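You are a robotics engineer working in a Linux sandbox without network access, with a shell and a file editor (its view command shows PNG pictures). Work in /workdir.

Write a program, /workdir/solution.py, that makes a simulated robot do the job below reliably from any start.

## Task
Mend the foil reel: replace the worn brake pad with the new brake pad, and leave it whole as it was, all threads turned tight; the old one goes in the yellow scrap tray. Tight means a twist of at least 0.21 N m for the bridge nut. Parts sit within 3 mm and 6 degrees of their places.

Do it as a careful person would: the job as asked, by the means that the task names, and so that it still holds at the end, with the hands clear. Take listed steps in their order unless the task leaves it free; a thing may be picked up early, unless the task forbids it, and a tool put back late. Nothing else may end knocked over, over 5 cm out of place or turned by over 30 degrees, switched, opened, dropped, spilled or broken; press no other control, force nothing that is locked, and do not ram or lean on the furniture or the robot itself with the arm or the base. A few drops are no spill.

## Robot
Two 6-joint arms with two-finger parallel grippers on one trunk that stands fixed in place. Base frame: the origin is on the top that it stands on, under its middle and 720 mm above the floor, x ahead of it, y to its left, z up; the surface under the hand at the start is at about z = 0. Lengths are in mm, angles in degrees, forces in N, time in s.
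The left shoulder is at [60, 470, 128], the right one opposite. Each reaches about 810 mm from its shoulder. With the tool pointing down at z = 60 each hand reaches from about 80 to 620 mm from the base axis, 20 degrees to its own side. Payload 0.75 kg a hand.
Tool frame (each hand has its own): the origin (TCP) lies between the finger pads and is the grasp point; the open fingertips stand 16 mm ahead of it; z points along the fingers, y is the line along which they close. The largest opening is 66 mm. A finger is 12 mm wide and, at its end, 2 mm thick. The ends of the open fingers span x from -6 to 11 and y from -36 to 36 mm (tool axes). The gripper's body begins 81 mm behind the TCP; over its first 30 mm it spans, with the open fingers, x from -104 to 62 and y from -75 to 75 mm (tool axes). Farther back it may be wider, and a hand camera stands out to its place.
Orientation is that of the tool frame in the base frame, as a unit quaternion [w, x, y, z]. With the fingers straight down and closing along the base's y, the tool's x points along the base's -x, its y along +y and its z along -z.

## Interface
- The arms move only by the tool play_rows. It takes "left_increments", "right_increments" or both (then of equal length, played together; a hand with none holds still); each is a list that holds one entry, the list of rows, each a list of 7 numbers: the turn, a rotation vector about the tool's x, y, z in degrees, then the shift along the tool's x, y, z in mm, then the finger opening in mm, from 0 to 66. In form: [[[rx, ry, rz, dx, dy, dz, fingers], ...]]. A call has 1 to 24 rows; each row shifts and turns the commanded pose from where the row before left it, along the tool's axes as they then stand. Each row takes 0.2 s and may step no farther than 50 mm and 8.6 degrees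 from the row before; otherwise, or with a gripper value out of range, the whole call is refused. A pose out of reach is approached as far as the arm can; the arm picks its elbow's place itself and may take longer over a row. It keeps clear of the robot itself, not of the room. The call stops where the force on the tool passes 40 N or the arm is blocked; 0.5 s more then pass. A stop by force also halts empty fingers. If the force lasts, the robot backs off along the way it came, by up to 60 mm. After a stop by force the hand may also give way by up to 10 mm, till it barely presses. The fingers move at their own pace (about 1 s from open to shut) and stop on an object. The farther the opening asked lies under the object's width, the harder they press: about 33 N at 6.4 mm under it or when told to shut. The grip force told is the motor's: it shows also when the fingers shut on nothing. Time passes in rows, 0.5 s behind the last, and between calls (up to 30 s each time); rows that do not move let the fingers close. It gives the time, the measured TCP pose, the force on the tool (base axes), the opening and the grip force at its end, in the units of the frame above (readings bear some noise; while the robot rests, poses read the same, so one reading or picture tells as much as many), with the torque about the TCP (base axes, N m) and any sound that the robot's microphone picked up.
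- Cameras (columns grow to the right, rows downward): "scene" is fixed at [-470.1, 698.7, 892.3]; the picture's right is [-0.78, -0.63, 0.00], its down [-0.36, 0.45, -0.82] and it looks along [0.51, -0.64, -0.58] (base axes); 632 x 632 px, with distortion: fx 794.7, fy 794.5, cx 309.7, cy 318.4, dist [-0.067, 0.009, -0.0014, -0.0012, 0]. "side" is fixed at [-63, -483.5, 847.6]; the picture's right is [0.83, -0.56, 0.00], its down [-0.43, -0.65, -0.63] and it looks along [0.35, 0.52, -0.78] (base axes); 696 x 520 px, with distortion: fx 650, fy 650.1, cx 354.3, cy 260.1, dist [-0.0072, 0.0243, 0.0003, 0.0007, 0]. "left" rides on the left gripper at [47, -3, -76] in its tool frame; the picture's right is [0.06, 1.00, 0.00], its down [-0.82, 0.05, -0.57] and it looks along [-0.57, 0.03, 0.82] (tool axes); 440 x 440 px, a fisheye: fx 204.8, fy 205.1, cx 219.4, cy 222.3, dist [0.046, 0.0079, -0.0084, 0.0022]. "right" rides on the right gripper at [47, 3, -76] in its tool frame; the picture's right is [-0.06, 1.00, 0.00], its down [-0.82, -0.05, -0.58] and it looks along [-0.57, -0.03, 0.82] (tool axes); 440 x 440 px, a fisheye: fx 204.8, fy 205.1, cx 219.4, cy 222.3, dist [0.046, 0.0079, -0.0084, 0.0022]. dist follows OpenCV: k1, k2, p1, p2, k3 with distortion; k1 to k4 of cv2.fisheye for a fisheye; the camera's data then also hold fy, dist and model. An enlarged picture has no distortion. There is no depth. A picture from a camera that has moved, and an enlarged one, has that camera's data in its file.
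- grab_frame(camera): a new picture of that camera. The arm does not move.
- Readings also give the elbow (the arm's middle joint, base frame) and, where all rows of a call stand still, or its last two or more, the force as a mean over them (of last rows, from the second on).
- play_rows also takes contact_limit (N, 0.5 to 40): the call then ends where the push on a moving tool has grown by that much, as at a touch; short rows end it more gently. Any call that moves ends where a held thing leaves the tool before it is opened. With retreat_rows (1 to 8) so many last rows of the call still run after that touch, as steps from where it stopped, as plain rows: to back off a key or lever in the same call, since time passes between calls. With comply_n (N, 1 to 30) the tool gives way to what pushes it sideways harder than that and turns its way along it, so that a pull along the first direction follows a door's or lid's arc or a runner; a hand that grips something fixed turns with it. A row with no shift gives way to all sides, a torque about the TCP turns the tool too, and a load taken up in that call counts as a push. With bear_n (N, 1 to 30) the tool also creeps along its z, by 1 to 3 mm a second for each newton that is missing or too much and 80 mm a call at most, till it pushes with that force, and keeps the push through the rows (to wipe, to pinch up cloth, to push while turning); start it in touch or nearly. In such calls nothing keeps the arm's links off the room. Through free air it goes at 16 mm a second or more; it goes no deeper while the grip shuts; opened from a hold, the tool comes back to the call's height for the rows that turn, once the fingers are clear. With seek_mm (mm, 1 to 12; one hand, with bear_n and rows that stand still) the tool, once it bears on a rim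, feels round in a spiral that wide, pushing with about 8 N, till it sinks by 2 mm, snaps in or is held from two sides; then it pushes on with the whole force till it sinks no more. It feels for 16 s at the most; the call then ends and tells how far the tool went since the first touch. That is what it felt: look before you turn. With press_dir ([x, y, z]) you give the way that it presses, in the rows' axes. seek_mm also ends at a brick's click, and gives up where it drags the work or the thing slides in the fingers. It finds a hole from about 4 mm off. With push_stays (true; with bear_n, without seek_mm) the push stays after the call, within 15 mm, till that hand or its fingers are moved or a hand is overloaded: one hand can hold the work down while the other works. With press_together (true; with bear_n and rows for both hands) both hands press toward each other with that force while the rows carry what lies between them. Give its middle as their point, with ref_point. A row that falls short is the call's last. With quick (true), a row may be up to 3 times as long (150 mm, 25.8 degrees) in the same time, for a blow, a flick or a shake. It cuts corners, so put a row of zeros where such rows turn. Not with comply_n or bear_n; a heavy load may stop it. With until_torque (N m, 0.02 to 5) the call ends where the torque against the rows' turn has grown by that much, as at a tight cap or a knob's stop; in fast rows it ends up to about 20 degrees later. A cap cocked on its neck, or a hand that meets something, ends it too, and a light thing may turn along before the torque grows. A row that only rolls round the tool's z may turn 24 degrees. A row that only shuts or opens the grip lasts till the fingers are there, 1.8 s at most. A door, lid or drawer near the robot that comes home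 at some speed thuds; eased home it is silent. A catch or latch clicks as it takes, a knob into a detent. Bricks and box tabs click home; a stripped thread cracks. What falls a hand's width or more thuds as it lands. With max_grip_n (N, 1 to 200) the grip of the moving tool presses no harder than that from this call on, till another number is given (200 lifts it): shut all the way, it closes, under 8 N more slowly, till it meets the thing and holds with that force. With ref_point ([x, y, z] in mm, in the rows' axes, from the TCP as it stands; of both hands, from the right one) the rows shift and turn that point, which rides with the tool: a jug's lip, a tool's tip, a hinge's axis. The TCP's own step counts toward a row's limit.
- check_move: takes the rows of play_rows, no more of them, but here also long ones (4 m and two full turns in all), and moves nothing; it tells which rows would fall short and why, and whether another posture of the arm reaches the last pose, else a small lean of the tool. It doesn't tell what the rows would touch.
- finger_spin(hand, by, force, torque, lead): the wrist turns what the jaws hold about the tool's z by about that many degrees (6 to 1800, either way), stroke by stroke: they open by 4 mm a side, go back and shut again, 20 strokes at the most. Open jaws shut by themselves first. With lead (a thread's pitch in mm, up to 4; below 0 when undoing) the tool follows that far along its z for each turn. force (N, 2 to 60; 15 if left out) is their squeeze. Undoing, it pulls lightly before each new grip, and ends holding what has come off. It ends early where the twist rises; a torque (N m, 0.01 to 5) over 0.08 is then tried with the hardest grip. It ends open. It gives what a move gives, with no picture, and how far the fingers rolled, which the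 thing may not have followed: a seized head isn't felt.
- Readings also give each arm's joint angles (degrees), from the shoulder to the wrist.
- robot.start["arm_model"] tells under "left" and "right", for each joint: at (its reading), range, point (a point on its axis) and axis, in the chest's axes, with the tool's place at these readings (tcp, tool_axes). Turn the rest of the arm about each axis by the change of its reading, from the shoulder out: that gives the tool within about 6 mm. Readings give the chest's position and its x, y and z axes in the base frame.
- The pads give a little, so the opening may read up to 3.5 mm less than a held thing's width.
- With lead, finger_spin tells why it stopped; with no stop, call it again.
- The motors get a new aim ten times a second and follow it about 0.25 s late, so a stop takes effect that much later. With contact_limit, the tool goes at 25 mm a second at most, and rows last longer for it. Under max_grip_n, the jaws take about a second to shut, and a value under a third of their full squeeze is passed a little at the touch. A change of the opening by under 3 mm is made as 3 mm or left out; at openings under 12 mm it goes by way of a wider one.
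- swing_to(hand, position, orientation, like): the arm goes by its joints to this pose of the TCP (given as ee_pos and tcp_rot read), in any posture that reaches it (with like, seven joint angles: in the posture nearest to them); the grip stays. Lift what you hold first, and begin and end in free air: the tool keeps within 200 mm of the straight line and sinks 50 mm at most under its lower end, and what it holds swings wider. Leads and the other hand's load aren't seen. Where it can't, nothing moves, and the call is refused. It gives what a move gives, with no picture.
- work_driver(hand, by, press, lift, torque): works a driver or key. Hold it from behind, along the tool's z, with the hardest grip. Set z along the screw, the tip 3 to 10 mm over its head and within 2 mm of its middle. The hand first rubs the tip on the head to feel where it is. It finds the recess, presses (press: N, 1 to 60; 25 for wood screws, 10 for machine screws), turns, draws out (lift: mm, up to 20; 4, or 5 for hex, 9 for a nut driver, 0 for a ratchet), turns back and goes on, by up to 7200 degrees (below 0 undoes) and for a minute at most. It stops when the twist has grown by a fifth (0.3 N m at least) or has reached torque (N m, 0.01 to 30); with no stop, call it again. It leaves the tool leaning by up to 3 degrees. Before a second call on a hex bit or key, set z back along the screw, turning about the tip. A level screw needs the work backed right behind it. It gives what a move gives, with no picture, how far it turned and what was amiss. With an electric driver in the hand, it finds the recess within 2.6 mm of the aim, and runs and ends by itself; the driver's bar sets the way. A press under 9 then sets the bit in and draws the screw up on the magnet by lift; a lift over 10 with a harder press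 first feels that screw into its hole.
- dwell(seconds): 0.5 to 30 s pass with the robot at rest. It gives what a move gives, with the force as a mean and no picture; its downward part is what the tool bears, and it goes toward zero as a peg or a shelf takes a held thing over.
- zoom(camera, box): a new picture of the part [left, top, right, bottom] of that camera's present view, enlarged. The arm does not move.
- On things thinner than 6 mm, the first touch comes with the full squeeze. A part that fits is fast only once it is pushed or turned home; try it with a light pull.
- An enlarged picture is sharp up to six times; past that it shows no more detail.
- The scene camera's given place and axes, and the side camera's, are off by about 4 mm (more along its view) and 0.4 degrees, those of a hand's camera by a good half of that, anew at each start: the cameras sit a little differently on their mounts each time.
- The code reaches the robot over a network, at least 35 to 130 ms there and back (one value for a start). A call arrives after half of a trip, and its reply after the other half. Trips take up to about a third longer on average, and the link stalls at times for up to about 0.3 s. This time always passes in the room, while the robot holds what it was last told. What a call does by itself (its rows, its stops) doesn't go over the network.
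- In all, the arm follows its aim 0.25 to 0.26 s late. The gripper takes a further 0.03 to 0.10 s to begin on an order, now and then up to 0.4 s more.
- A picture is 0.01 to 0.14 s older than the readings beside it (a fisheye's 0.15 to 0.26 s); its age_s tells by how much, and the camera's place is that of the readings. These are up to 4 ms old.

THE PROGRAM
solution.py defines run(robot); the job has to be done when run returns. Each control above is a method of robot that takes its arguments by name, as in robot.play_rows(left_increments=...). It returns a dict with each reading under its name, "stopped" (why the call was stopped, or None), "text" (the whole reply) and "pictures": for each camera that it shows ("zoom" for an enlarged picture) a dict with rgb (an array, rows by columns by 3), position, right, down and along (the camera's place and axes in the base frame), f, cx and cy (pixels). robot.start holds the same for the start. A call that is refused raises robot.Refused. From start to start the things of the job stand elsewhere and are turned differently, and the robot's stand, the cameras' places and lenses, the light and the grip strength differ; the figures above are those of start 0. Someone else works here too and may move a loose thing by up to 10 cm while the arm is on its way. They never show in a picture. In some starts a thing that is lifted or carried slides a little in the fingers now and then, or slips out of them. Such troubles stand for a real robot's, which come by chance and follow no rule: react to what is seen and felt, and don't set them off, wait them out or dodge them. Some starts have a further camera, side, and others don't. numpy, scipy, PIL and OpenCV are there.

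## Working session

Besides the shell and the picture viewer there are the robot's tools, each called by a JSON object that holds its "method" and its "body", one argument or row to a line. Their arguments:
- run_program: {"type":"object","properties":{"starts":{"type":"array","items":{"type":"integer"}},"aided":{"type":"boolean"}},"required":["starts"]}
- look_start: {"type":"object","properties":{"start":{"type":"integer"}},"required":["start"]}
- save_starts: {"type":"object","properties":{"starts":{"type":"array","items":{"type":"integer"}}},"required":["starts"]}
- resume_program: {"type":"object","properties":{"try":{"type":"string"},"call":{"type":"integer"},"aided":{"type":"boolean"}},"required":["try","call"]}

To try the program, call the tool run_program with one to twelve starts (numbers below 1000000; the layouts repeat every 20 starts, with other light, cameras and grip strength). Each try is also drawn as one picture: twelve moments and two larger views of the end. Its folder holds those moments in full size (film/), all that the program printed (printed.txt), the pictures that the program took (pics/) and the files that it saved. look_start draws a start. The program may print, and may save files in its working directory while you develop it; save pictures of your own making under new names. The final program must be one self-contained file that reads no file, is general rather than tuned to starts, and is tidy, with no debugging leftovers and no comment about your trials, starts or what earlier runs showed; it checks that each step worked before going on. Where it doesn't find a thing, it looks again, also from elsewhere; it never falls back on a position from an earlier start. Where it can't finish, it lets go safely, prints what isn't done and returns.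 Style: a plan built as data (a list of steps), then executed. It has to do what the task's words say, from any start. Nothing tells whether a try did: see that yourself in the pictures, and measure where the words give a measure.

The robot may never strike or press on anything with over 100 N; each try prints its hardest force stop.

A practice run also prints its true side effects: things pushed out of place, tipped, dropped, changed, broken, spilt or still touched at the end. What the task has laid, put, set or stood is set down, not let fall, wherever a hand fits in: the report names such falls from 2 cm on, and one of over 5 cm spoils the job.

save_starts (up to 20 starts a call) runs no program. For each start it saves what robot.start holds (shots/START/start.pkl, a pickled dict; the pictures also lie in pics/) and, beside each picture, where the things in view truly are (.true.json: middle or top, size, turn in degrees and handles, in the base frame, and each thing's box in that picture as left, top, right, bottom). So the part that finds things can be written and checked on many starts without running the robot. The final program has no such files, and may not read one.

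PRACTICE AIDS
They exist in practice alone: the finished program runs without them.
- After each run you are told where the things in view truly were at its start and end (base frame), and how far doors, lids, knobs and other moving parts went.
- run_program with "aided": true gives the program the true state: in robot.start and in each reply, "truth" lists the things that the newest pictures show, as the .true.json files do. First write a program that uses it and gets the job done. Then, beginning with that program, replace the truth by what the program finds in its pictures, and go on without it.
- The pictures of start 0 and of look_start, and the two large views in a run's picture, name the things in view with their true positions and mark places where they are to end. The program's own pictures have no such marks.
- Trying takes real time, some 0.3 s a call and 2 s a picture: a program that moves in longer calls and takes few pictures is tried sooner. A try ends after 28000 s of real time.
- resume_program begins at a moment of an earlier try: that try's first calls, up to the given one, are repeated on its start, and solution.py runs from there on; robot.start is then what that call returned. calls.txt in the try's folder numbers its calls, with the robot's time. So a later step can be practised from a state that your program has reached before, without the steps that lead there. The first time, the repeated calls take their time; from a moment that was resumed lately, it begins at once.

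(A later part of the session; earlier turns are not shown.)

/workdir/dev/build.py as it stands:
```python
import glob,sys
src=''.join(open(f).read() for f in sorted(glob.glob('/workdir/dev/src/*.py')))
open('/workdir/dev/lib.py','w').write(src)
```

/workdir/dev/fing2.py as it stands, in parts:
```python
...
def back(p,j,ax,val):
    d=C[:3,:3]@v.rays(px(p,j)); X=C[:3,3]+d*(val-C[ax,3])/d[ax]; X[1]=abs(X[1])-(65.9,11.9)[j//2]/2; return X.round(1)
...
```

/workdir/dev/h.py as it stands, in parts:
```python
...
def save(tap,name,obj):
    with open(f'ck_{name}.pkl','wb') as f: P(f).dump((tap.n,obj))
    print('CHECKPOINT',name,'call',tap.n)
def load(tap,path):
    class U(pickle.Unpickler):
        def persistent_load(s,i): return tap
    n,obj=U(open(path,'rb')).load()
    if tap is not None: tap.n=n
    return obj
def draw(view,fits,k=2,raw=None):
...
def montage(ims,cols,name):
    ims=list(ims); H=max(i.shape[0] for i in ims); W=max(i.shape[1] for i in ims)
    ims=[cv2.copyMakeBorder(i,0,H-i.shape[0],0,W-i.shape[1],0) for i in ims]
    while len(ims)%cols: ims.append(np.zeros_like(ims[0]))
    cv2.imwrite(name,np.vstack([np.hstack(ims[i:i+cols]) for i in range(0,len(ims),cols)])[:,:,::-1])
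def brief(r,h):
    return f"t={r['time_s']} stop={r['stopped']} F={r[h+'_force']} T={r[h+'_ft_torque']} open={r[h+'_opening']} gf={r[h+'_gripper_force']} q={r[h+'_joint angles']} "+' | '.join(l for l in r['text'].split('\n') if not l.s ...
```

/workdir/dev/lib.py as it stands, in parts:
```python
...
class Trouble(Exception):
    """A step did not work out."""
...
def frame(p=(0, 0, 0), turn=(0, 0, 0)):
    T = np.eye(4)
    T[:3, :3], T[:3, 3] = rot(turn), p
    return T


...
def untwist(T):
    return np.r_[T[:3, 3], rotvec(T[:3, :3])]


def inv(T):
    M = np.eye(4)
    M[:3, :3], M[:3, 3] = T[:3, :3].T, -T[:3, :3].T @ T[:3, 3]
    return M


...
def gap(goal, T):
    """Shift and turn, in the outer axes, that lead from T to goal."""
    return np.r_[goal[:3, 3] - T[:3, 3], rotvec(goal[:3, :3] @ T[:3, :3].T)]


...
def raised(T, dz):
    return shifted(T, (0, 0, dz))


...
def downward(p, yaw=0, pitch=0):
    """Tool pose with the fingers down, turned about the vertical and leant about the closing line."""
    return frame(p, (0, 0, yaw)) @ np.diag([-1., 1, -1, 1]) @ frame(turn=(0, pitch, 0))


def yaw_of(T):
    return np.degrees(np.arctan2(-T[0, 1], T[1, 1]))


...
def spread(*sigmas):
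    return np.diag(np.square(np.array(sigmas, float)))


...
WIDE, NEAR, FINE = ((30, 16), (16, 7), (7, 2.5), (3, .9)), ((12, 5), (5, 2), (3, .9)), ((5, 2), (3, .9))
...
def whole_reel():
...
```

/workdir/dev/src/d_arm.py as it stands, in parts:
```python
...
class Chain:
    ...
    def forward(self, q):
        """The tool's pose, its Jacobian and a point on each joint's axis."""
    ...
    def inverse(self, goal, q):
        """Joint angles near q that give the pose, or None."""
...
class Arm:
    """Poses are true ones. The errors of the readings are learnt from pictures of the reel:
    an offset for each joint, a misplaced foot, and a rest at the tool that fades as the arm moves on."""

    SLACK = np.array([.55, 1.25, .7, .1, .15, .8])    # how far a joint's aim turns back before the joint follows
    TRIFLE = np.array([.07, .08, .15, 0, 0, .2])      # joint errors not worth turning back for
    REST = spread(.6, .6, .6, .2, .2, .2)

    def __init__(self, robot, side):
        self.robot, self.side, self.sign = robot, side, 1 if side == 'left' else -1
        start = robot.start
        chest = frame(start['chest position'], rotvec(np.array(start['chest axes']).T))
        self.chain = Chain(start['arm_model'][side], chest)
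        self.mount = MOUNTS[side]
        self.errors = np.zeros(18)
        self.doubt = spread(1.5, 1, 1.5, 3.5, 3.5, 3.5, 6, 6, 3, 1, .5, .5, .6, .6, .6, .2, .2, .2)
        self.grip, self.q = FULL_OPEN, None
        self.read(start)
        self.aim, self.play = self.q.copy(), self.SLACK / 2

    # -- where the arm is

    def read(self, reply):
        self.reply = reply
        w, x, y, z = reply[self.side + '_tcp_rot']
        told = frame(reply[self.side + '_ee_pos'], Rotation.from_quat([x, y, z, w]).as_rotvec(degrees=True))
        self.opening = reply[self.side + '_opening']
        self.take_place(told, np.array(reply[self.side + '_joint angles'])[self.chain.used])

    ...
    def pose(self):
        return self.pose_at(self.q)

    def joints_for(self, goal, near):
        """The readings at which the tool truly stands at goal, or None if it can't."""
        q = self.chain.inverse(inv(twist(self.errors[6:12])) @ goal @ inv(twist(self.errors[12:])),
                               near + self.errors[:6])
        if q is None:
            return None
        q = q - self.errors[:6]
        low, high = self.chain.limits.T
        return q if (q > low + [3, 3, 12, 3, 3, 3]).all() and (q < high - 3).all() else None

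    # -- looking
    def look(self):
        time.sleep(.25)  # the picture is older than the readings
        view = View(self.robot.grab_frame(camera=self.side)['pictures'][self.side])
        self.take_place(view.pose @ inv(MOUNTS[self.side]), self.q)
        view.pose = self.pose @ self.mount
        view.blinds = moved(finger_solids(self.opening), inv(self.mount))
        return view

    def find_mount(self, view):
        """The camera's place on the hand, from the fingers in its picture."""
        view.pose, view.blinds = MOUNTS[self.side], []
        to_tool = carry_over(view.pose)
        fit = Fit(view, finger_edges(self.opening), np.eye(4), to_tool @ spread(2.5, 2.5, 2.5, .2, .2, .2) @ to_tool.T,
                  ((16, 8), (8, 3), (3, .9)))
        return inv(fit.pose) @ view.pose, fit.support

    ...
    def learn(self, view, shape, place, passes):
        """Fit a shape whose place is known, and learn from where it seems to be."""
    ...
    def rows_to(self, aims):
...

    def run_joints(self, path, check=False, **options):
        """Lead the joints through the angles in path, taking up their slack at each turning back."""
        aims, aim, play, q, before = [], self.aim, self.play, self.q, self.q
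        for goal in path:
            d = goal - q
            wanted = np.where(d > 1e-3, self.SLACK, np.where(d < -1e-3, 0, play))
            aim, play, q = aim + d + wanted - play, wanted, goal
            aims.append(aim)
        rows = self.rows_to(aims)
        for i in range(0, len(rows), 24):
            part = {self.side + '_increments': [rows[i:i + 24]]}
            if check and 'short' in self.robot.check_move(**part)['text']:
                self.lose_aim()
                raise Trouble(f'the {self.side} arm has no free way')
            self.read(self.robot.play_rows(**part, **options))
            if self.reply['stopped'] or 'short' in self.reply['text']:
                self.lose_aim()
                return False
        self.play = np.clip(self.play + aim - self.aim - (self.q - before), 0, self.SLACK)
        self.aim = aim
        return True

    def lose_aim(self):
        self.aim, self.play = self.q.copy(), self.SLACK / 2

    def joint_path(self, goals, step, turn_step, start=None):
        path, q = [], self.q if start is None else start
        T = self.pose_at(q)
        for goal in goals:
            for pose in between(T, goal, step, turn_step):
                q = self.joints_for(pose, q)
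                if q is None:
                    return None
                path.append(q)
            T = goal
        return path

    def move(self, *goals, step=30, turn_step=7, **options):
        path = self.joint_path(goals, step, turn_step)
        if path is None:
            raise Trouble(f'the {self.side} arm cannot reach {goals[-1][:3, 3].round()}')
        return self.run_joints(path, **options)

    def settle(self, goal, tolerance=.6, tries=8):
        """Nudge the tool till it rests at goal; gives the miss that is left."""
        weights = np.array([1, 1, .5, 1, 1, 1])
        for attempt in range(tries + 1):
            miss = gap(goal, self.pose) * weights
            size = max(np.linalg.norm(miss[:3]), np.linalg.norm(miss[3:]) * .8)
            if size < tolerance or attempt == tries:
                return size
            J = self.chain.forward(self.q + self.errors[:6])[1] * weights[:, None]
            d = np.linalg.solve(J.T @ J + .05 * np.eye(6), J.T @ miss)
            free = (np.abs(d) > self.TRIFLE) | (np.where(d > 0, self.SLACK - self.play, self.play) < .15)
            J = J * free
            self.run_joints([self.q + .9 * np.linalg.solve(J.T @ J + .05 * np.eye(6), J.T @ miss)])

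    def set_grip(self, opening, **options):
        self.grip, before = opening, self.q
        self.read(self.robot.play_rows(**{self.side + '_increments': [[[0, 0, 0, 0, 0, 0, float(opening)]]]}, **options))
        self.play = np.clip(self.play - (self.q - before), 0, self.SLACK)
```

```bash
cd /workdir; python - <<'E'
import re
p='dev/src/d_arm.py'; s=open(p).read()
s=s.replace("""        low, high = self.chain.limits.T
        return q if (q > low + [3, 3, 12, 3, 3, 3]).all() and (q < high - 3).all() else None""","""        low, high = self.chain.limits.T
        fits = (q > low + [3, 3, 12, 3, 3, 3]).all() and (q < high - 3).all() and q[0] < self.WAIST_STOP
        return q if fits else None""")
s=s.replace("""    REST = spread(""","""    WAIST_STOP = 76.                                  # farther in, the arm meets the robot's body
    REST = spread(""")
open(p,'w').write(s)
E
python dev/build.py
cat > solution.py <<'E'
import sys,re; sys.path.insert(0,'/workdir/dev')
from lib import *; from h import *
def run(robot):
    robot=Tap(robot)
    c=[t for t in robot.truth if t['name']=='bridge bar'][0]['centre']; W=frame([c[0],c[1],0])
    A={h:Arm(robot,h) for h in ('left','right')}; S=whole_reel(); ims=[]
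    for a in A.values():
        p=a.pose[:3,3]; a.move(downward([230,a.sign*max(300,abs(p[1])),p[2]]),downward([200,a.sign*330,200],a.sign*-30),check=True)
        a.mount,sup=a.find_mount(a.look())
        rows=a.rows_to([a.aim]); T=a.chain.forward(a.aim)[0]; rows=[]
        for G in (downward([230,a.sign*80,200]),downward([0,a.sign*80,200])):
            d=untwist(inv(T)@G); rows.append([*map(float,d[3:]),*map(float,d[:3]),66]); T=G
        print(robot.check_move(**{a.side+'_increments':[rows]})['text'][:110])
    for a in A.values():
        s=a.sign
        for i,(p,yaw) in enumerate((((10,130,200),0),((10,90,180),-40),((10,80,165),20))):
            a.move(downward(W[:3,3]+np.array(p)*[1,s,1],s*yaw),check=True); v=a.look(); T=a.pose
            f=a.learn(v,S,W,WIDE if i==0 else NEAR); ims.append(draw(v,[f],1))
        G=downward(W[:3,3]+[0,s*80,160],0); a.move(G); n=robot.n; print('settle',a.settle(G),robot.n-n)
        v=a.look(); T=a.pose; f=a.learn(v,S,W,FINE); print(f.support,gap(a.pose,T)); ims.append(draw(v,[f],1))
        if a.side=='left': a.move(downward([200,a.sign*330,200],a.sign*-30))
    save(robot,'cal',(A,W))
    a=A['right']; G=downward(W[:3,3]+[0,-80,140.5],0); a.set_grip(44); n=robot.n; a.settle(raised(G,18)); a.move(G,step=6); print('down',gap(G,a.pose),a.settle(G),robot.n-n)
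    v=a.look(); T=a.pose; f=a.learn(v,S,W,FINE); print(f.support,gap(a.pose,T)); ims.append(draw(v,[f],1)); a.settle(G)
    save(robot,'atnut',(A,W))
    montage(ims,4,'m.png')
    for i in range(3):
        r=robot.finger_spin(hand='right',by=-720,force=20,torque=.6,lead=-1.25); a.read(r); print(brief(r,'right')); print(gap(a.pose,G)); a.look()
        print([ (t['name'],t['centre'],t['yaw']) for t in robot.truth if 'nut' in t['name']])
        if a.opening<30: break
E
```

```text
(no output)
```

{"method": "run_program", "body": {
  "starts": [6,3],
  "aided": true
}}

```text
start 6: the program ran to its end; ended at 173 s after 61 calls; force stops 0; side effects: fr bridge is still touched; fr nut1 is still touched; picture: runs/010_start6/film.png
truly, at the start (base frame, mm): new brake pad middle [230.0, 193.0, 5.0], turned 107.0 degrees; reel hub middle [230.0, 0.0, 54.0], turned -90.0 degrees; narrow foil roll middle [230.0, 0.0, 57.0], turned -90.0 degrees; reel flange middle [230.0, 0.0, 89.0], turned -90.0 degrees; brake spring middle [230.0, 0.0, 104.0], turned -90.0 degrees; bridge bar middle [230.0, 0.0, 117.0], turned -90.0 degrees; bridge nut middle [230.0, 80.0, 129.0], turned -90.0 degrees; bridge nut middle [230.0, -80.0, 129.0], turned -90.0 degrees; worn brake pad middle [230.0, 0.0, 23.0], turned -90.0 degrees; yellow scrap tray top [123.0, -226.0, 4.0], turned -109.0 degrees; leaflet middle [420.0, 75.0, 133.0], turned -80.0 degrees; yellow scrap tray middle [123.0, -226.0, 14.0], turned -109.0 degrees
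truly, at the end (base frame, mm): new brake pad middle [230.0, 193.0, 5.0], turned 107.0 degrees; reel hub middle [230.0, 0.0, 54.0], turned -90.0 degrees; narrow foil roll middle [230.0, 0.0, 57.0], turned -90.0 degrees; reel flange middle [230.0, 0.0, 89.0], turned -90.0 degrees; brake spring middle [230.0, 0.0, 104.0], turned -90.0 degrees; bridge bar middle [230.0, 0.0, 117.0], turned -90.0 degrees; bridge nut middle [230.0, 80.0, 129.0], turned -90.0 degrees; bridge nut middle [230.0, -80.0, 129.0], turned 130.0 degrees; worn brake pad middle [230.0, 0.0, 23.0], turned -90.0 degrees; yellow scrap tray top [123.0, -226.0, 4.0], turned -109.0 degrees; yellow scrap tray middle [123.0, -226.0, 14.0], turned -109.0 degrees; leaflet middle [420.0, 75.0, 133.0], turned -80.0 degrees
left hand would fall short: row 2 (row 2: the arm would meet the robot's body; short by 154.0 mm and 0.0 degre
right hand would fall short: row 2 (row 2: the arm would meet the robot's body; short by 152.0 mm and 0.0 degr
settle 0.484084116960253 7
0.7562284365173629 [-0.09  0.09 -0.09 -0.01 -0.   -0.01]
settle 0.4921100539691093 2
0.7449612270772443 [ 0.02  0.15 -0.02 -0.02  0.04 -0.06]
CHECKPOINT cal call 40
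down [ 0.96  1.47 -0.1   0.57 -0.04  0.15] 0.295085901966819 15
0.7620253880316259 [ 0.16  0.21 -0.19  0.    0.03 -0.03]
CHECKPOINT atnut call 57
t=129.1 stop=None F=[0.9, 2.1, 0.6] T=[-0.05, 0.05, 0.09] open=66.1 gf=0.0 q=[65.7, 15.0, 0.0, 87.9, 1.1, 79.2, -175.8] fingers rolled: -223.0 | strokes: 5
[  -2.66    2.55   -5.15    0.45   -1.68 -117.76]
[('bridge nut', [230.0, 80.0, 129.0], -90.0), ('bridge nut', [230.0, -80.0, 129.0], 130.0)]
t=172.6 stop=the grip shut on nothing F=[0.6, 1.5, 2.3] T=[0.01, 0.06, 0.04] open=26.6 gf=18.2 q=[65.7, 14.7, 0.0, 87.6, 0.8, 80.3, -137.7] fingers rolled: 0.0 | strokes: 0 | stopped: the grip shut on nothing
[  -2.67   -0.72   -1.84    0.97   -2.58 -155.86]
[('bridge nut', [230.0, 80.0, 129.0], -90.0), ('bridge nut', [230.0, -80.0, 129.0], 130.0)]

start 3: the program ran to its end; ended at 116 s after 57 calls; force stops 0; side effects: fr bridge is still touched; picture: runs/010_start3/film.png
truly, at the start (base frame, mm): new brake pad middle [143.0, 225.0, 5.0], turned 41.0 degrees; reel hub middle [280.0, 50.0, 54.0], turned -90.0 degrees; narrow foil roll middle [280.0, 50.0, 57.0], turned -90.0 degrees; reel flange middle [280.0, 50.0, 89.0], turned -90.0 degrees; bridge bar middle [280.0, 50.0, 117.0], turned -90.0 degrees; bridge nut middle [280.0, 130.0, 129.0], turned -90.0 degrees; bridge nut middle [280.0, -30.0, 129.0], turned -90.0 degrees; worn brake pad middle [280.0, 50.0, 23.0], turned -90.0 degrees; yellow scrap tray top [332.0, -201.0, 4.0], turned -104.0 degrees; leaflet middle [494.0, 121.0, 133.0], turned -101.0 degrees; yellow scrap tray middle [332.0, -201.0, 14.0], turned -104.0 degrees
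truly, at the end (base frame, mm): new brake pad middle [143.0, 225.0, 5.0], turned 41.0 degrees; reel hub middle [280.0, 50.0, 54.0], turned -90.0 degrees; narrow foil roll middle [280.0, 50.0, 57.0], turned -90.0 degrees; reel flange middle [280.0, 50.0, 89.0], turned -90.0 degrees; bridge bar middle [280.0, 50.0, 117.0], turned -90.0 degrees; bridge nut middle [280.0, 130.0, 129.0], turned -89.0 degrees; bridge nut middle [280.0, -30.0, 129.0], turned 57.0 degrees; worn brake pad middle [280.0, 50.0, 23.0], turned -90.0 degrees; yellow scrap tray top [332.0, -201.0, 4.0], turned -104.0 degrees; yellow scrap tray middle [332.0, -201.0, 14.0], turned -104.0 degrees; leaflet middle [494.0, 121.0, 133.0], turned -101.0 degrees
left hand would fall short: row 2 (row 2: the arm would meet the robot's body; short by 152.0 mm and 0.0 degre
right hand would fall short: row 2 (row 2: the arm would meet the robot's body; short by 152.0 mm and 0.0 degr
settle 0.43495440053278484 2
0.7656660414144782 [ 0.26  0.15  0.03 -0.06  0.08 -0.05]
settle 0.4587284536008067 1
0.7272688013579188 [ 0.33  0.09  0.15  0.09  0.02 -0.07]
CHECKPOINT cal call 34
down [ 0.48  0.6   0.8   0.43 -0.43 -0.09] 0.4040661533978265 11
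0.7253311705617252 [-0.11 -0.32 -0.98 -0.05  0.01 -0.01]
CHECKPOINT atnut call 55
t=115.5 stop=the grip shut on nothing F=[-2.8, -7.0, -1.7] T=[0.06, -0.09, -0.07] open=0.0 gf=25.4 q=[61.2, 29.4, 0.0, 66.6, -3.4, 87.9, -88.0] fingers rolled: -214.0 | strokes: 3 | stopped: the grip shut on nothing
[ 20.62 -16.81  -9.94  -1.41   3.6  148.86]
[('bridge nut', [280.0, 130.0, 129.0], -89.0), ('bridge nut', [280.0, -30.0, 129.0], 57.0)]
```

View /workdir/runs/010_start6/m.png

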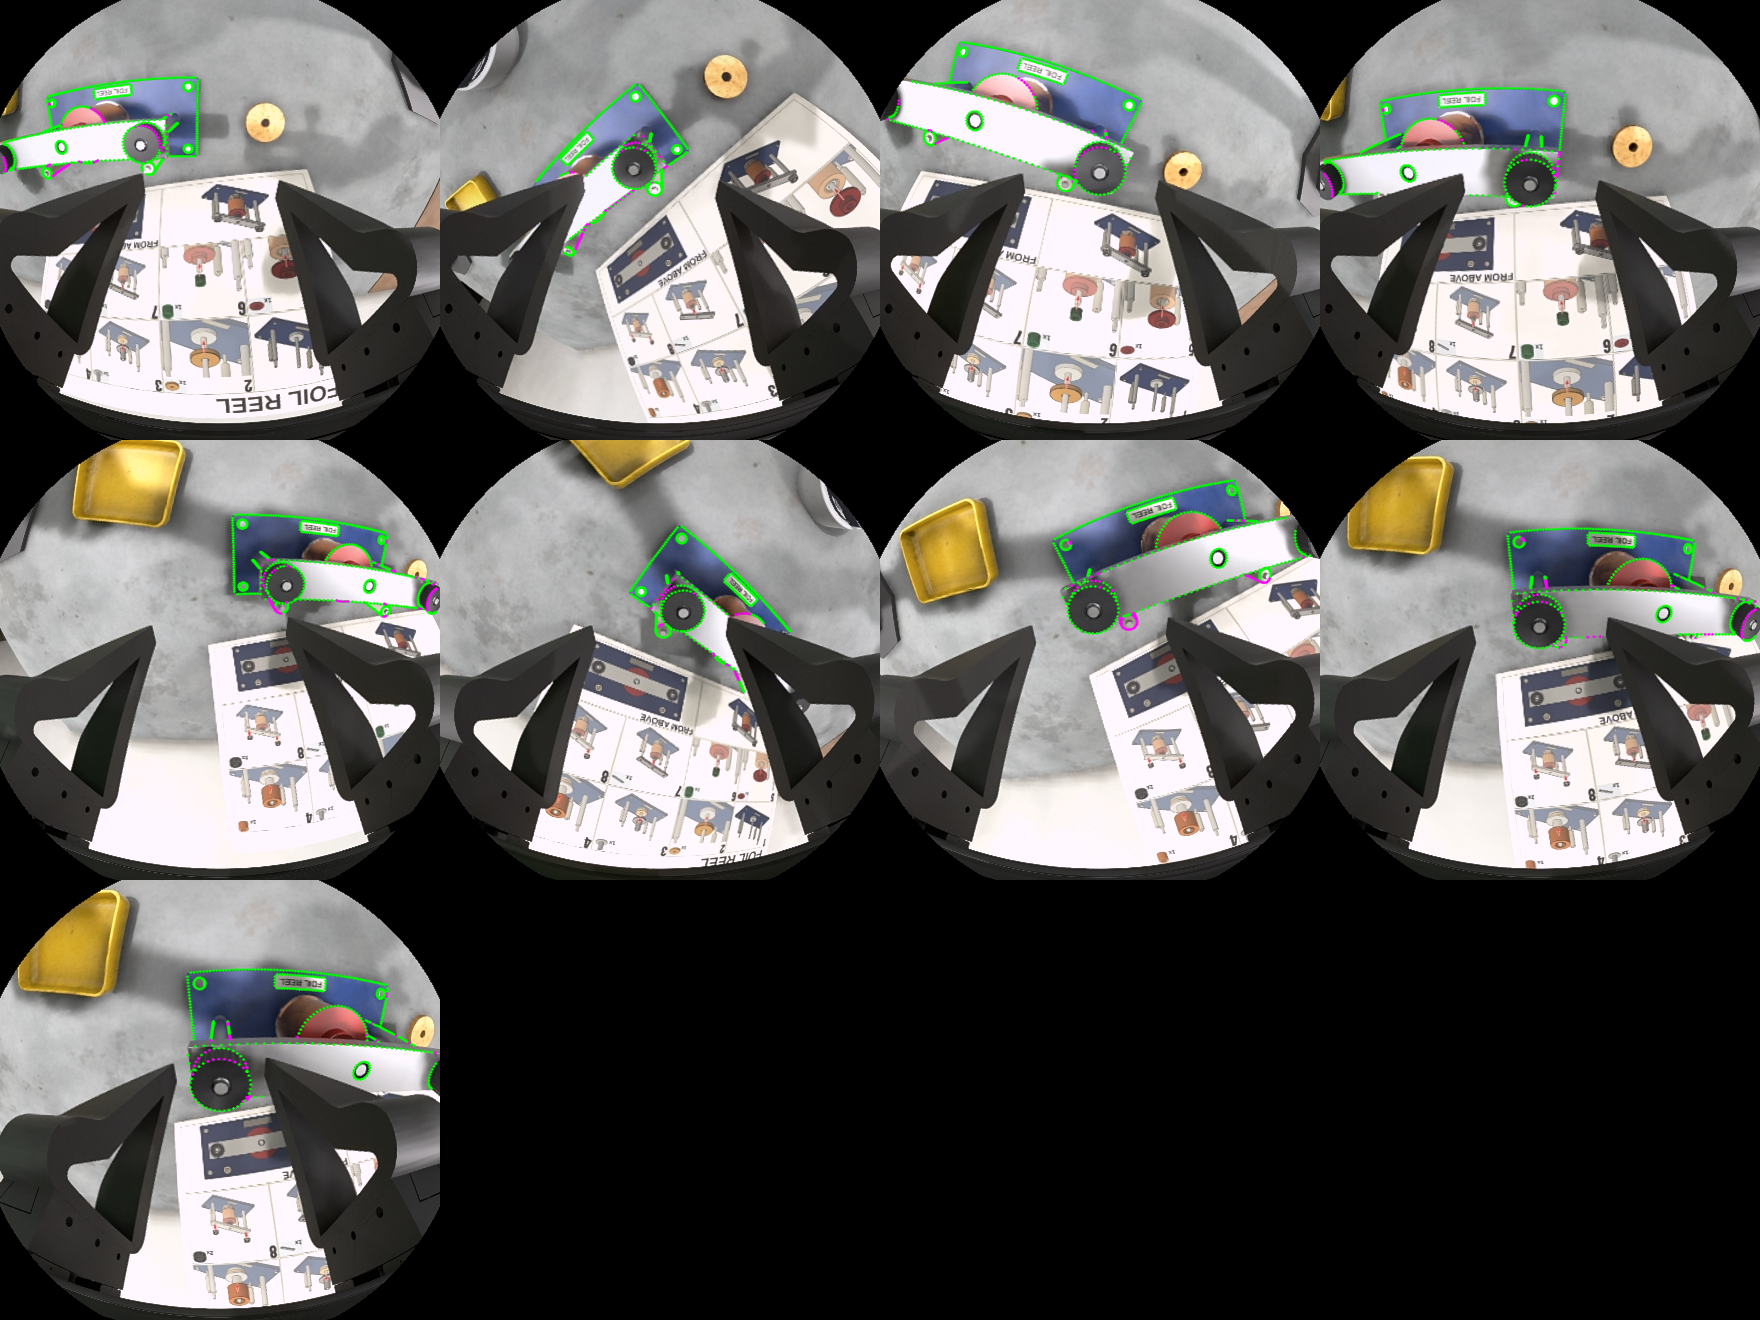

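View /workdir/runs/010_start3/film.png

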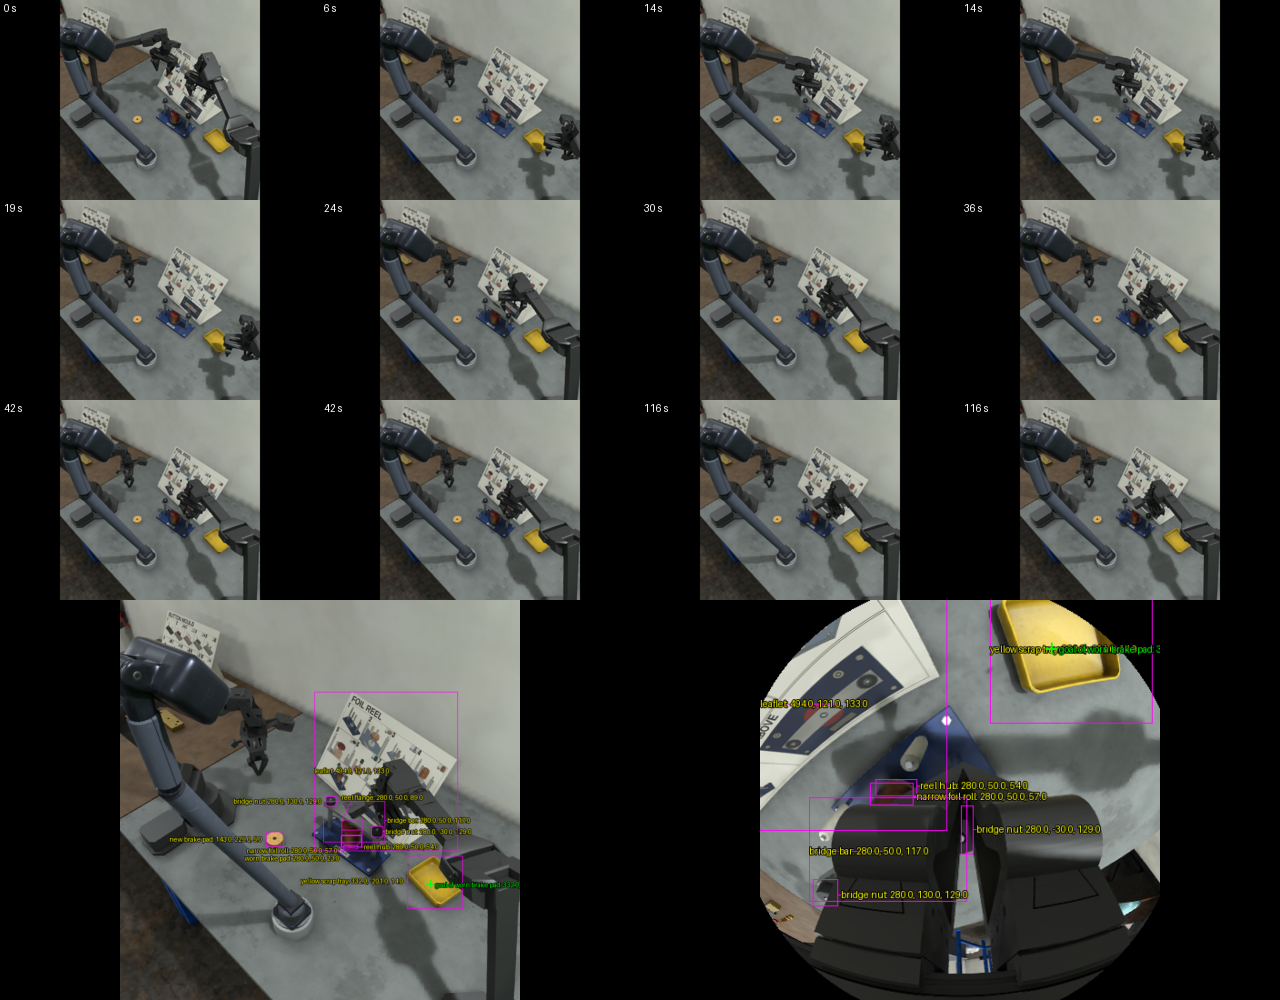

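```bash
cd /workdir; tail -n 3 runs/010_start6/calls.txt; cat >> dev/src/d_arm.py <<'E'

    def roll(self, angle, rise=0, pace=24, **options):
        """Roll the wrist joint alone by about angle (its reading), while the hand rises."""
        n = int(np.ceil(abs(angle) / pace))
        T, J, _ = self.chain.forward(self.aim)
        turn = angle * np.sign(J[3:, 5] @ T[:3, 2])
        rows = [[0, 0, float(turn / n), 0, 0, float(-rise / n), float(self.grip)]] * n
        before = self.q
        self.read(self.robot.play_rows(**{self.side + '_increments': [rows]}, **options))
        if self.reply['stopped'] or 'short' in self.reply['text']:
            self.lose_aim()
            return False
        aim = self.chain.inverse(T @ frame((0, 0, -rise), (0, 0, turn)), self.aim + [0, 0, 0, 0, 0, angle])
        self.play = np.clip(self.play + aim - self.aim - (self.q - before), 0, self.SLACK)
        self.aim = aim
        return True
E
python dev/build.py
cat > solution.py <<'E'
import sys,re; sys.path.insert(0,'/workdir/dev')
from lib import *; from h import *
def run(robot):
    robot=Tap(robot); A,W=load(robot,'/workdir/runs/010_start6/ck_atnut.pkl'); a=A['right']; ims=[]
    z=140.5; at=W[:3,3]+[0,-80,0]
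    def goal(): return downward(at+[0,0,z],yaw_of(a.pose))
    for i in range(8):
        a.set_grip(38); t0=a.reply['time_s']
        a.roll(165-a.q[5]); e=gap(a.pose,goal()); s=a.settle(goal(),1.,3)
        v=a.look(); ims.append(draw(v,[],1)); n=[t for t in robot.truth if 'nut' in t['name'] and t['centre'][1]<0]
        print(i,'back',e,round(s,1),[(t['centre'],t['yaw'],t['tilt']) for t in n])
        a.set_grip(20); e=gap(a.pose,goal())[:3]
        a.roll(-330,1.1); print('   shut',e,'turned',gap(a.pose,goal())[:3],a.opening,a.reply['right_ft_torque'],a.reply['stopped'])
        p=a.pose; a.move(raised(p,4),step=2); up=a.pose[2,3]-p[2,3]; print('   pull',round(up,2),a.reply['right_force'],'t',round(a.reply['time_s']-t0,1))
        if up>2.5: break
        z+=1.1; a.move(p)
    save(robot,'off',(A,W))
    ims.append(draw(a.look(),[],1)); a.move(raised(a.pose,15),step=3); ims.append(draw(a.look(),[],1))
    montage(ims,4,'m.png')
E
```

```text
59 129.5 s grab_frame
60 172.6 s finger_spin
61 173.0 s grab_frame
```

{"method": "resume_program", "body": {
  "try": "runs/010_start6",
  "call": 57,
  "aided": true
}}

```text
start 6: the program ran to its end; ended at 149 s after 69 calls; force stops 0; side effects: fr nut1 is still touched; picture: runs/011_start6/film.png
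truly, at the start (base frame, mm): new brake pad middle [230.0, 193.0, 5.0], turned 107.0 degrees; reel hub middle [230.0, 0.0, 54.0], turned -90.0 degrees; narrow foil roll middle [230.0, 0.0, 57.0], turned -90.0 degrees; reel flange middle [230.0, 0.0, 89.0], turned -90.0 degrees; brake spring middle [230.0, 0.0, 104.0], turned -90.0 degrees; bridge bar middle [230.0, 0.0, 117.0], turned -90.0 degrees; bridge nut middle [230.0, 80.0, 129.0], turned -90.0 degrees; bridge nut middle [230.0, -80.0, 129.0], turned -90.0 degrees; worn brake pad middle [230.0, 0.0, 23.0], turned -90.0 degrees; yellow scrap tray top [123.0, -226.0, 4.0], turned -109.0 degrees; leaflet middle [420.0, 75.0, 133.0], turned -80.0 degrees; yellow scrap tray middle [123.0, -226.0, 14.0], turned -109.0 degrees
truly, at the end (base frame, mm): new brake pad middle [230.0, 193.0, 5.0], turned 107.0 degrees; reel hub middle [230.0, 0.0, 54.0], turned -90.0 degrees; narrow foil roll middle [230.0, 0.0, 57.0], turned -90.0 degrees; reel flange middle [230.0, 0.0, 89.0], turned -90.0 degrees; brake spring middle [230.0, 0.0, 104.0], turned -90.0 degrees; bridge bar middle [230.0, 0.0, 117.0], turned -90.0 degrees; bridge nut middle [230.0, 80.0, 129.0], turned -90.0 degrees; bridge nut middle [231.0, -81.0, 157.0], turned 62.0 degrees; worn brake pad middle [230.0, 0.0, 23.0], turned -90.0 degrees; yellow scrap tray top [123.0, -226.0, 4.0], turned -109.0 degrees; yellow scrap tray middle [123.0, -226.0, 14.0], turned -109.0 degrees; leaflet middle [420.0, 75.0, 133.0], turned -80.0 degrees
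0 back [ 0.27 -0.2  -2.04 -0.19 -0.03 -0.  ] 1.4 [([230.0, -80.0, 129.0], -90.0, 0)]
   shut [-0.24  0.39 -1.04] turned [-0.02  0.19  0.05] 26.2 [0.18, 0.13, -0.11] None
   pull -0.0 [1.0, 1.9, -12.9] t 10.4
1 back [-2.79 -1.69  0.92 -0.49  0.32  0.  ] 0.5 [([230.0, -80.0, 130.0], -119.0, 0)]
   shut [-0.54  0.34 -0.09] turned [-0.23  0.25  0.61] 26.2 [0.04, 0.12, -0.09] None
   pull -0.02 [-2.8, -1.6, -18.4] t 11.4
2 back [-0.8  -0.99  4.88  0.11 -0.37  0.  ] 1.5 [([230.0, -80.0, 131.0], -148.0, 0)]
   shut [-0.23  0.83 -0.92] turned [0.18 0.45 0.29] 26.2 [0.15, 0.03, -0.05] None
   pull -0.0 [-3.4, -3.6, -17.8] t 12.6
3 back [-1.57  2.61  3.96 -0.18 -0.02 -0.  ] 1.7 [([230.0, -80.0, 132.0], -178.0, 0)]
   shut [-0.58 -1.58 -0.79] turned [-1.29 -0.89  0.28] 26.2 [0.26, 0.16, -0.13] None
   pull 0.08 [-2.2, 1.6, -10.9] t 12.3
4 back [-2.55 -3.52  4.06  0.05 -0.12  0.  ] 0.7 [([230.0, -80.0, 133.0], 153.0, 0)]
   shut [-0.3   0.16  0.45] turned [-0.4   0.17  1.26] 26.2 [0.21, 0.03, -0.14] None
   pull 0.1 [-1.6, -3.7, -15.6] t 12.7
5 back [-0.3   0.22  6.   -0.02 -0.04 -0.  ] 0.8 [([230.0, -80.0, 134.0], 123.0, 0)]
   shut [-0.4  -0.06 -1.44] turned [-0.4   0.04 -0.13] 26.2 [0.29, 0.16, -0.15] None
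   pull -0.0 [-0.1, 0.6, -15.9] t 11.5
6 back [-2.72  0.19  0.65 -0.42  0.07  0.  ] 0.7 [([230.0, -80.0, 135.0], 93.0, 0)]
   shut [-0.48 -0.26  0.23] turned [-0.28 -0.35  0.92] 26.2 [0.06, -0.08, -0.05] None
   pull 4.43 [0.5, 1.6, -4.3] t 11.7
CHECKPOINT off call 123
```

```bash
cd /workdir; python - <<'E'
import cv2,numpy as np
m=cv2.imread('runs/011_start6/m.png'); t=lambda i:m[i//4*440:i//4*440+440,i%4*440:i%4*440+440]
cv2.imwrite('pics/a.png',np.vstack([np.hstack([cv2.resize(t(i),None,fx=1.6,fy=1.6,interpolation=cv2.INTER_CUBIC) for i in r]) for r in ((0,6),(7,8))]))
E
```

```text
(no output)
```

View /workdir/pics/a.png

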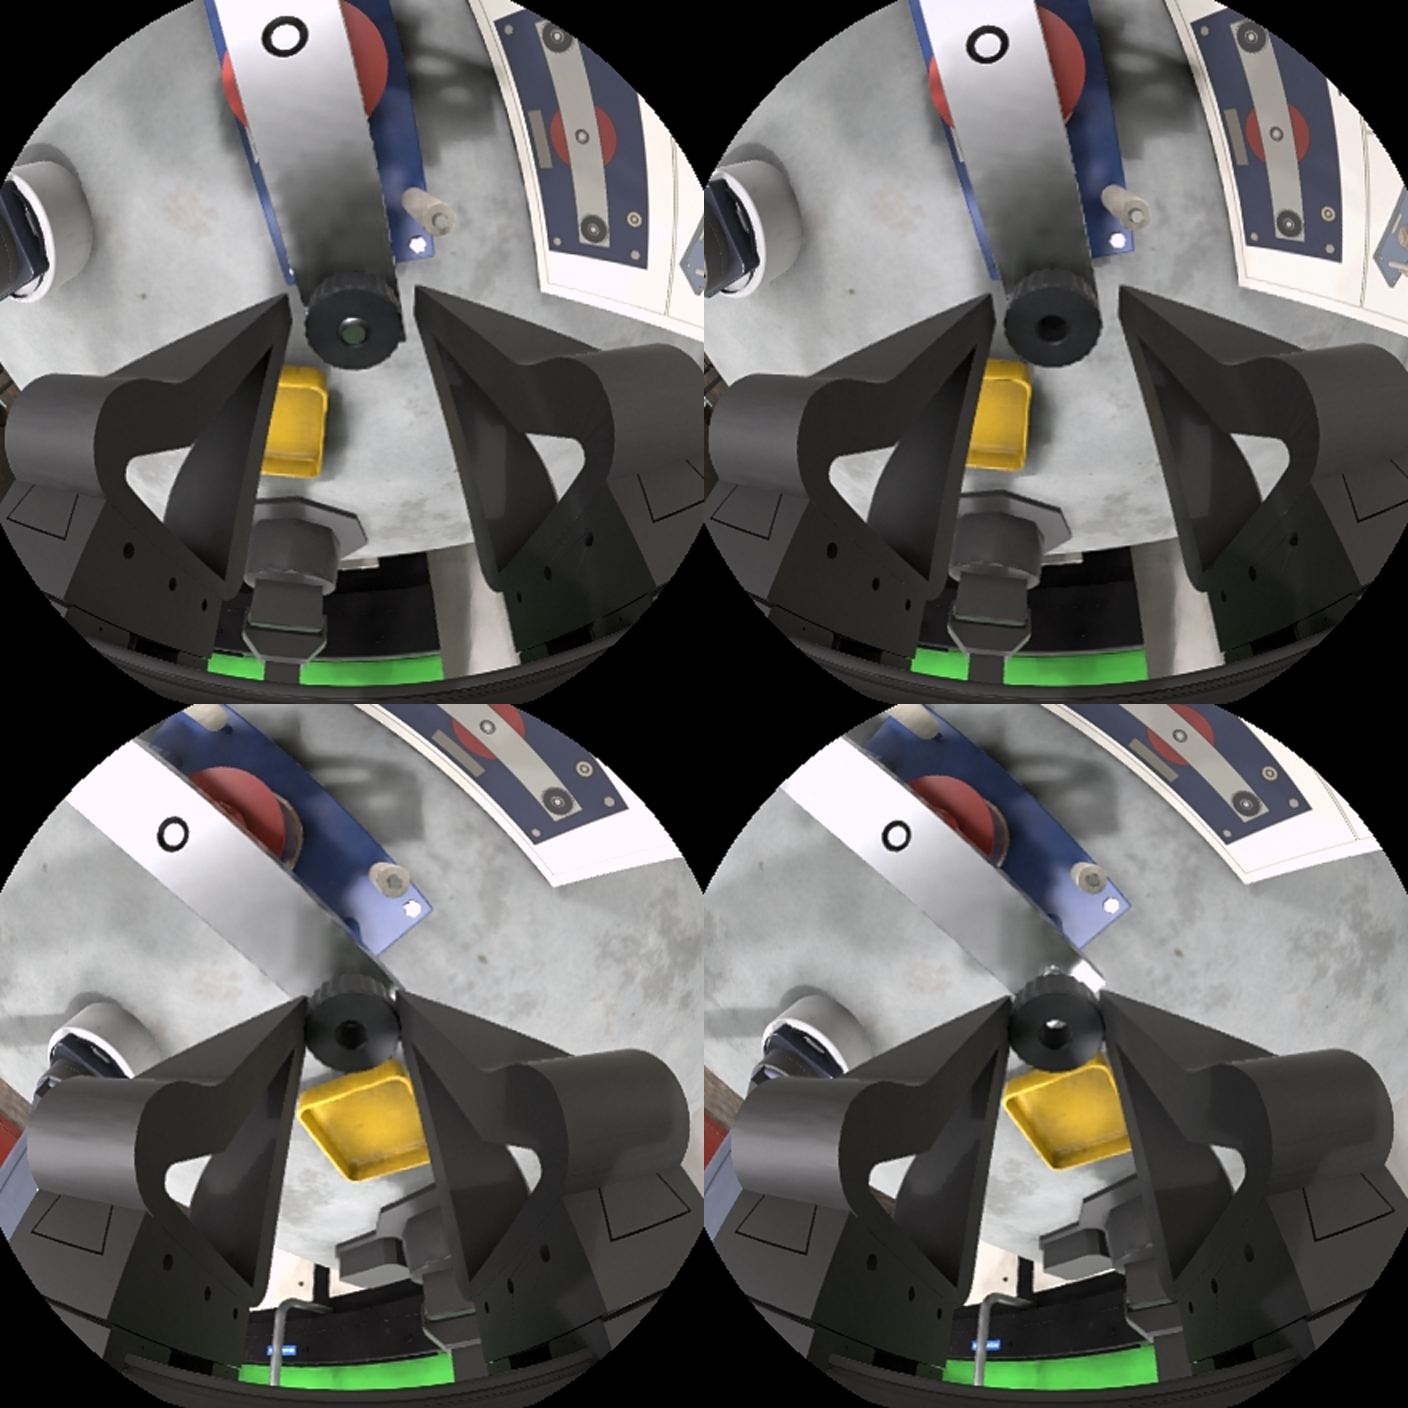

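```bash
cd /workdir; python - <<'E'
p='dev/src/d_arm.py'; s=open(p).read()
a=s.index("    def run_joints("); b=s.index("    def joint_path(")
s=s[:a]+'''    def play(self, rows, aim, free, **options):
        """Play rows that end at the joint aim. In free air, learn by how much the joints trail their aim."""
        for i in range(0, len(rows), 24):
            self.read(self.robot.play_rows(**{self.side + '_increments': [rows[i:i + 24]]}, **options))
            if self.reply['stopped'] or 'short' in self.reply['text']:
                self.aim = self.q + self.trail
                return False
        self.aim = aim
        if free:
            self.trail = np.clip(self.trail, aim - self.q - self.SLACK, aim - self.q + self.SLACK)
        return True

    def run_joints(self, path, free=True, check=False, **options):
        """Lead the joints through the angles in path, taking up their slack at each turning back."""
        aims, q = [], self.q
        slack = np.clip(self.aim - self.q - self.trail, -self.SLACK, self.SLACK)
        for goal in path:
            wanted = np.sign(goal - q) * self.SLACK
            goes = (np.abs(goal - q) > self.TRIFLE) | (np.abs(wanted - slack) < .15)
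            q, slack = np.where(goes, goal, q), np.where(goes, wanted, slack)
            aims.append(q + self.trail + slack)
        rows = self.rows_to(aims)
        if check and 'short' in self.robot.check_move(**{self.side + '_increments': [rows[:24]]})['text']:
            raise Trouble(f'the {self.side} arm has no free way')
        return self.play(rows, aims[-1], free, **options)

'''+s[b:]
s=s.replace("SLACK = np.array([.55, 1.25, .7, .1, .15, .8])    # how far a joint's aim turns back before the joint follows","SLACK = np.array([.27, .62, .35, .05, .08, .4])   # how far a joint's aim must lead before the joint follows")
s=s.replace("self.aim, self.play = self.q.copy(), self.SLACK / 2\n\n    # -- where","self.aim, self.trail = self.q.copy(), np.zeros(6)\n\n    # -- where")
s=s.replace("""            free = (np.abs(d) > self.TRIFLE) | (np.where(d > 0, self.SLACK - self.play, self.play) < .15)
            J = J * free
""","""            taken_up = np.abs(np.sign(d) * self.SLACK - (self.aim - self.q - self.trail)) < .15
            J = J * ((np.abs(d) > self.TRIFLE) | taken_up)
""")
a=s.index("    def set_grip(")
s=s[:a]+'''    def set_grip(self, opening, **options):
        self.grip = opening
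        self.play([[0, 0, 0, 0, 0, 0, float(opening)]], self.aim, False, **options)

    def roll(self, angle, rise=0, pace=24, **options):
        """Turn the last joint alone by angle, while the hand rises."""
        n = int(np.ceil(abs(angle) / pace))
        T, J, _ = self.chain.forward(self.aim)
        turn = angle * np.sign(J[3:, 5] @ T[:3, 2])
        aim = self.chain.inverse(T @ frame((0, 0, -rise), (0, 0, turn)), self.aim + [0, 0, 0, 0, 0, angle])
        return self.play([[0, 0, float(turn / n), 0, 0, float(-rise / n), float(self.grip)]] * n, aim, False, **options)
'''
open(p,'w').write(s)
E
python dev/build.py
cat > solution.py <<'E'
import sys,re; sys.path.insert(0,'/workdir/dev')
from lib import *; from h import *
def run(robot):
    robot=Tap(robot); A,W=load(robot,'/workdir/runs/011_start6/ck_off.pkl'); a=A['right']; ims=[]
    a.trail=a.aim-a.q-(a.play-a.SLACK); del a.play
    at=W[:3,3]+[0,-80,0]
    def goal(z): return downward(at+[0,0,z],yaw_of(a.pose))
    def nut():
        a.look(); return [(t['centre'],t['yaw'],t['tilt']) for t in robot.truth if 'nut' in t['name'] and t['centre'][1]<0]
    a.move(goal(160),step=4); print(a.settle(goal(160)),nut())
    a.move(goal(143),step=3,free=False); print('down',gap(a.pose,goal(0)),a.reply['right_force'],nut())
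    for i in range(11):
        a.roll(330,-1.1,until_torque=.2); print(i,'turned',gap(a.pose,goal(0))[:3],a.opening,a.reply['right_ft_torque'],a.reply['right_force'],a.reply['stopped'],a.q[5].round(1),nut())
        if a.reply['stopped']: break
        z=a.pose[2,3]
        a.set_grip(38); a.run_joints([a.q]); a.roll(-165-a.q[5]); z=140.5+max(0,6-1.05*(i+1)); e=gap(a.pose,goal(z)); s=a.settle(goal(z),1.,3); print('   back',e[:3],round(s,2))
        a.set_grip(20)
    print(brief(a.reply,'right'))
    save(robot,'snug',(A,W))
    for i in range(12):
        a.roll(2); print(i,round(a.aim[5],1),a.q[5].round(1),a.reply['right_ft_torque'],a.opening,nut(),brief(a.reply,'right').split(']')[-1])
E
```

```text
(no output)
```

{"method": "resume_program", "body": {
  "try": "runs/011_start6",
  "call": 123,
  "aided": true
}}

```text
start 6: the program ran to its end; ended at 244 s after 78 calls; force stops 0; side effects: none; picture: runs/012_start6/film.png
truly, at the start (base frame, mm): new brake pad middle [230.0, 193.0, 5.0], turned 107.0 degrees; reel hub middle [230.0, 0.0, 54.0], turned -90.0 degrees; narrow foil roll middle [230.0, 0.0, 57.0], turned -90.0 degrees; reel flange middle [230.0, 0.0, 89.0], turned -90.0 degrees; brake spring middle [230.0, 0.0, 104.0], turned -90.0 degrees; bridge bar middle [230.0, 0.0, 117.0], turned -90.0 degrees; bridge nut middle [230.0, 80.0, 129.0], turned -90.0 degrees; bridge nut middle [230.0, -80.0, 129.0], turned -90.0 degrees; worn brake pad middle [230.0, 0.0, 23.0], turned -90.0 degrees; yellow scrap tray top [123.0, -226.0, 4.0], turned -109.0 degrees; leaflet middle [420.0, 75.0, 133.0], turned -80.0 degrees; yellow scrap tray middle [123.0, -226.0, 14.0], turned -109.0 degrees
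truly, at the end (base frame, mm): new brake pad middle [230.0, 193.0, 5.0], turned 107.0 degrees; reel hub middle [230.0, 0.0, 54.0], turned -90.0 degrees; narrow foil roll middle [230.0, 0.0, 57.0], turned -90.0 degrees; reel flange middle [230.0, 0.0, 89.0], turned -90.0 degrees; brake spring middle [230.0, 0.0, 104.0], turned -90.0 degrees; bridge bar middle [230.0, 0.0, 117.0], turned -90.0 degrees; bridge nut middle [230.0, 80.0, 129.0], turned -90.0 degrees; bridge nut middle [230.0, -80.0, 128.0], turned 39.0 degrees; worn brake pad middle [230.0, 0.0, 23.0], turned -90.0 degrees; yellow scrap tray top [123.0, -226.0, 4.0], turned -109.0 degrees; yellow scrap tray middle [123.0, -226.0, 14.0], turned -109.0 degrees; leaflet middle [420.0, 75.0, 133.0], turned -80.0 degrees
[ -0.52  -0.01 146.08] 26.2 [-0.01, -0.22, 0.11] [-1.6, -4.2, 7.2] None 164.0 [([230.0, -80.0, 135.0], 95.0, 0)]
   back [-2.66  1.58 -4.6 ] 0.36
1 turned [ -0.62   0.46 145.19] 26.2 [-0.24, 0.13, 0.08] [1.6, 7.7, 0.0] None 164.8 [([230.0, -80.0, 134.0], 125.0, 0)]
   back [ 2.4  -0.37  3.83] 0.78
2 turned [ -0.63   0.86 142.68] 26.2 [-0.16, 0.35, 0.08] [-0.6, -3.7, 3.8] None 165.6 [([230.0, -80.0, 133.0], 155.0, 0)]
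   back [ 1.1   3.6  -1.39] 0.75
3 turned [ -0.51  -0.28 142.01] 26.2 [-0.18, -0.17, 0.09] [2.0, 7.4, 0.3] None 164.6 [([230.0, -80.0, 131.0], -175.0, 0)]
   back [-1.11 -0.49 -0.51] 0.96
4 turned [ -0.6   -0.69 140.77] 26.2 [-0.21, 0.03, 0.08] [-1.8, -0.3, 6.6] None 164.6 [([230.0, -80.0, 130.0], -144.0, 0)]
   back [ 0.64  1.74 -0.61] 0.98
5 turned [ -0.44   0.63 139.38] 26.2 [0.03, 0.04, 0.11] [-0.9, -3.1, 0.3] None 164.9 [([230.0, -80.0, 129.0], -114.0, 0)]
   back [-0.12 -0.17 -1.02] 0.55
6 turned [ -9.1   -2.55 138.48] 24.1 [0.1, -0.13, -0.47] [-5.8, -5.6, 7.0] stopped in row 11 (right hand): the torque grew by the amount asked; the commanded pose is now the measured one 47.6 [([230.0, -80.0, 128.0], 39.0, 0)]
t=227.7 stop=stopped in row 11 (right hand): the torque grew by the amount asked; the commanded pose is now the measured one F=[-5.8, -5.6, 7.0] T=[0.1, -0.13, -0.47] open=24.1 gf=24.9 q=[65.5, 14.2, 0.0, 88.3, 2.7, 80.6, 47.5] stopped in row 11 (right hand): the torque grew by the amount asked; the commanded pose is now the measured one
CHECKPOINT snug call 177
0 49.2 47.2 [-0.01, 0.04, 0.03] 23.8 [([230.0, -80.0, 128.0], 39.0, 0)]  
1 51.2 49.5 [0.16, 0.09, 0.04] 23.1 [([230.0, -80.0, 128.0], 39.0, 0)]  
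2 53.2 51.1 [-0.05, 0.17, 0.11] 23.1 [([230.0, -80.0, 128.0], 39.0, 0)]  
3 55.2 53.1 [-0.15, 0.14, 0.17] 22.8 [([230.0, -80.0, 128.0], 39.0, 0)]  
4 57.2 55.2 [-0.04, 0.09, 0.17] 22.4 [([230.0, -80.0, 128.0], 39.0, 0)]  
5 59.2 57.2 [0.0, 0.09, 0.19] 22.4 [([230.0, -80.0, 128.0], 39.0, 0)]  
6 61.2 58.9 [-0.16, 0.14, 0.2] 22.0 [([230.0, -80.0, 128.0], 39.0, 0)]  
7 63.2 61.4 [-0.17, 0.04, -0.01] 21.7 [([230.0, -80.0, 128.0], 39.0, 0)]  
8 65.2 63.6 [-0.08, 0.06, 0.03] 21.3 [([230.0, -80.0, 128.0], 39.0, 0)]  
9 67.2 65.3 [-0.2, 0.09, 0.1] 20.6 [([230.0, -80.0, 128.0], 39.0, 0)]  
10 67.4 67.7 [-0.1, 0.01, -0.01] 11.2 [([230.0, -80.0, 128.0], 39.0, 0)]  stopped in row 1 (right hand): the held thing left the tool; the commanded pose is now the measured one
11 69.4 69.2 [0.01, -0.03, 0.08] 19.9 [([230.0, -80.0, 128.0], 39.0, 0)]
```

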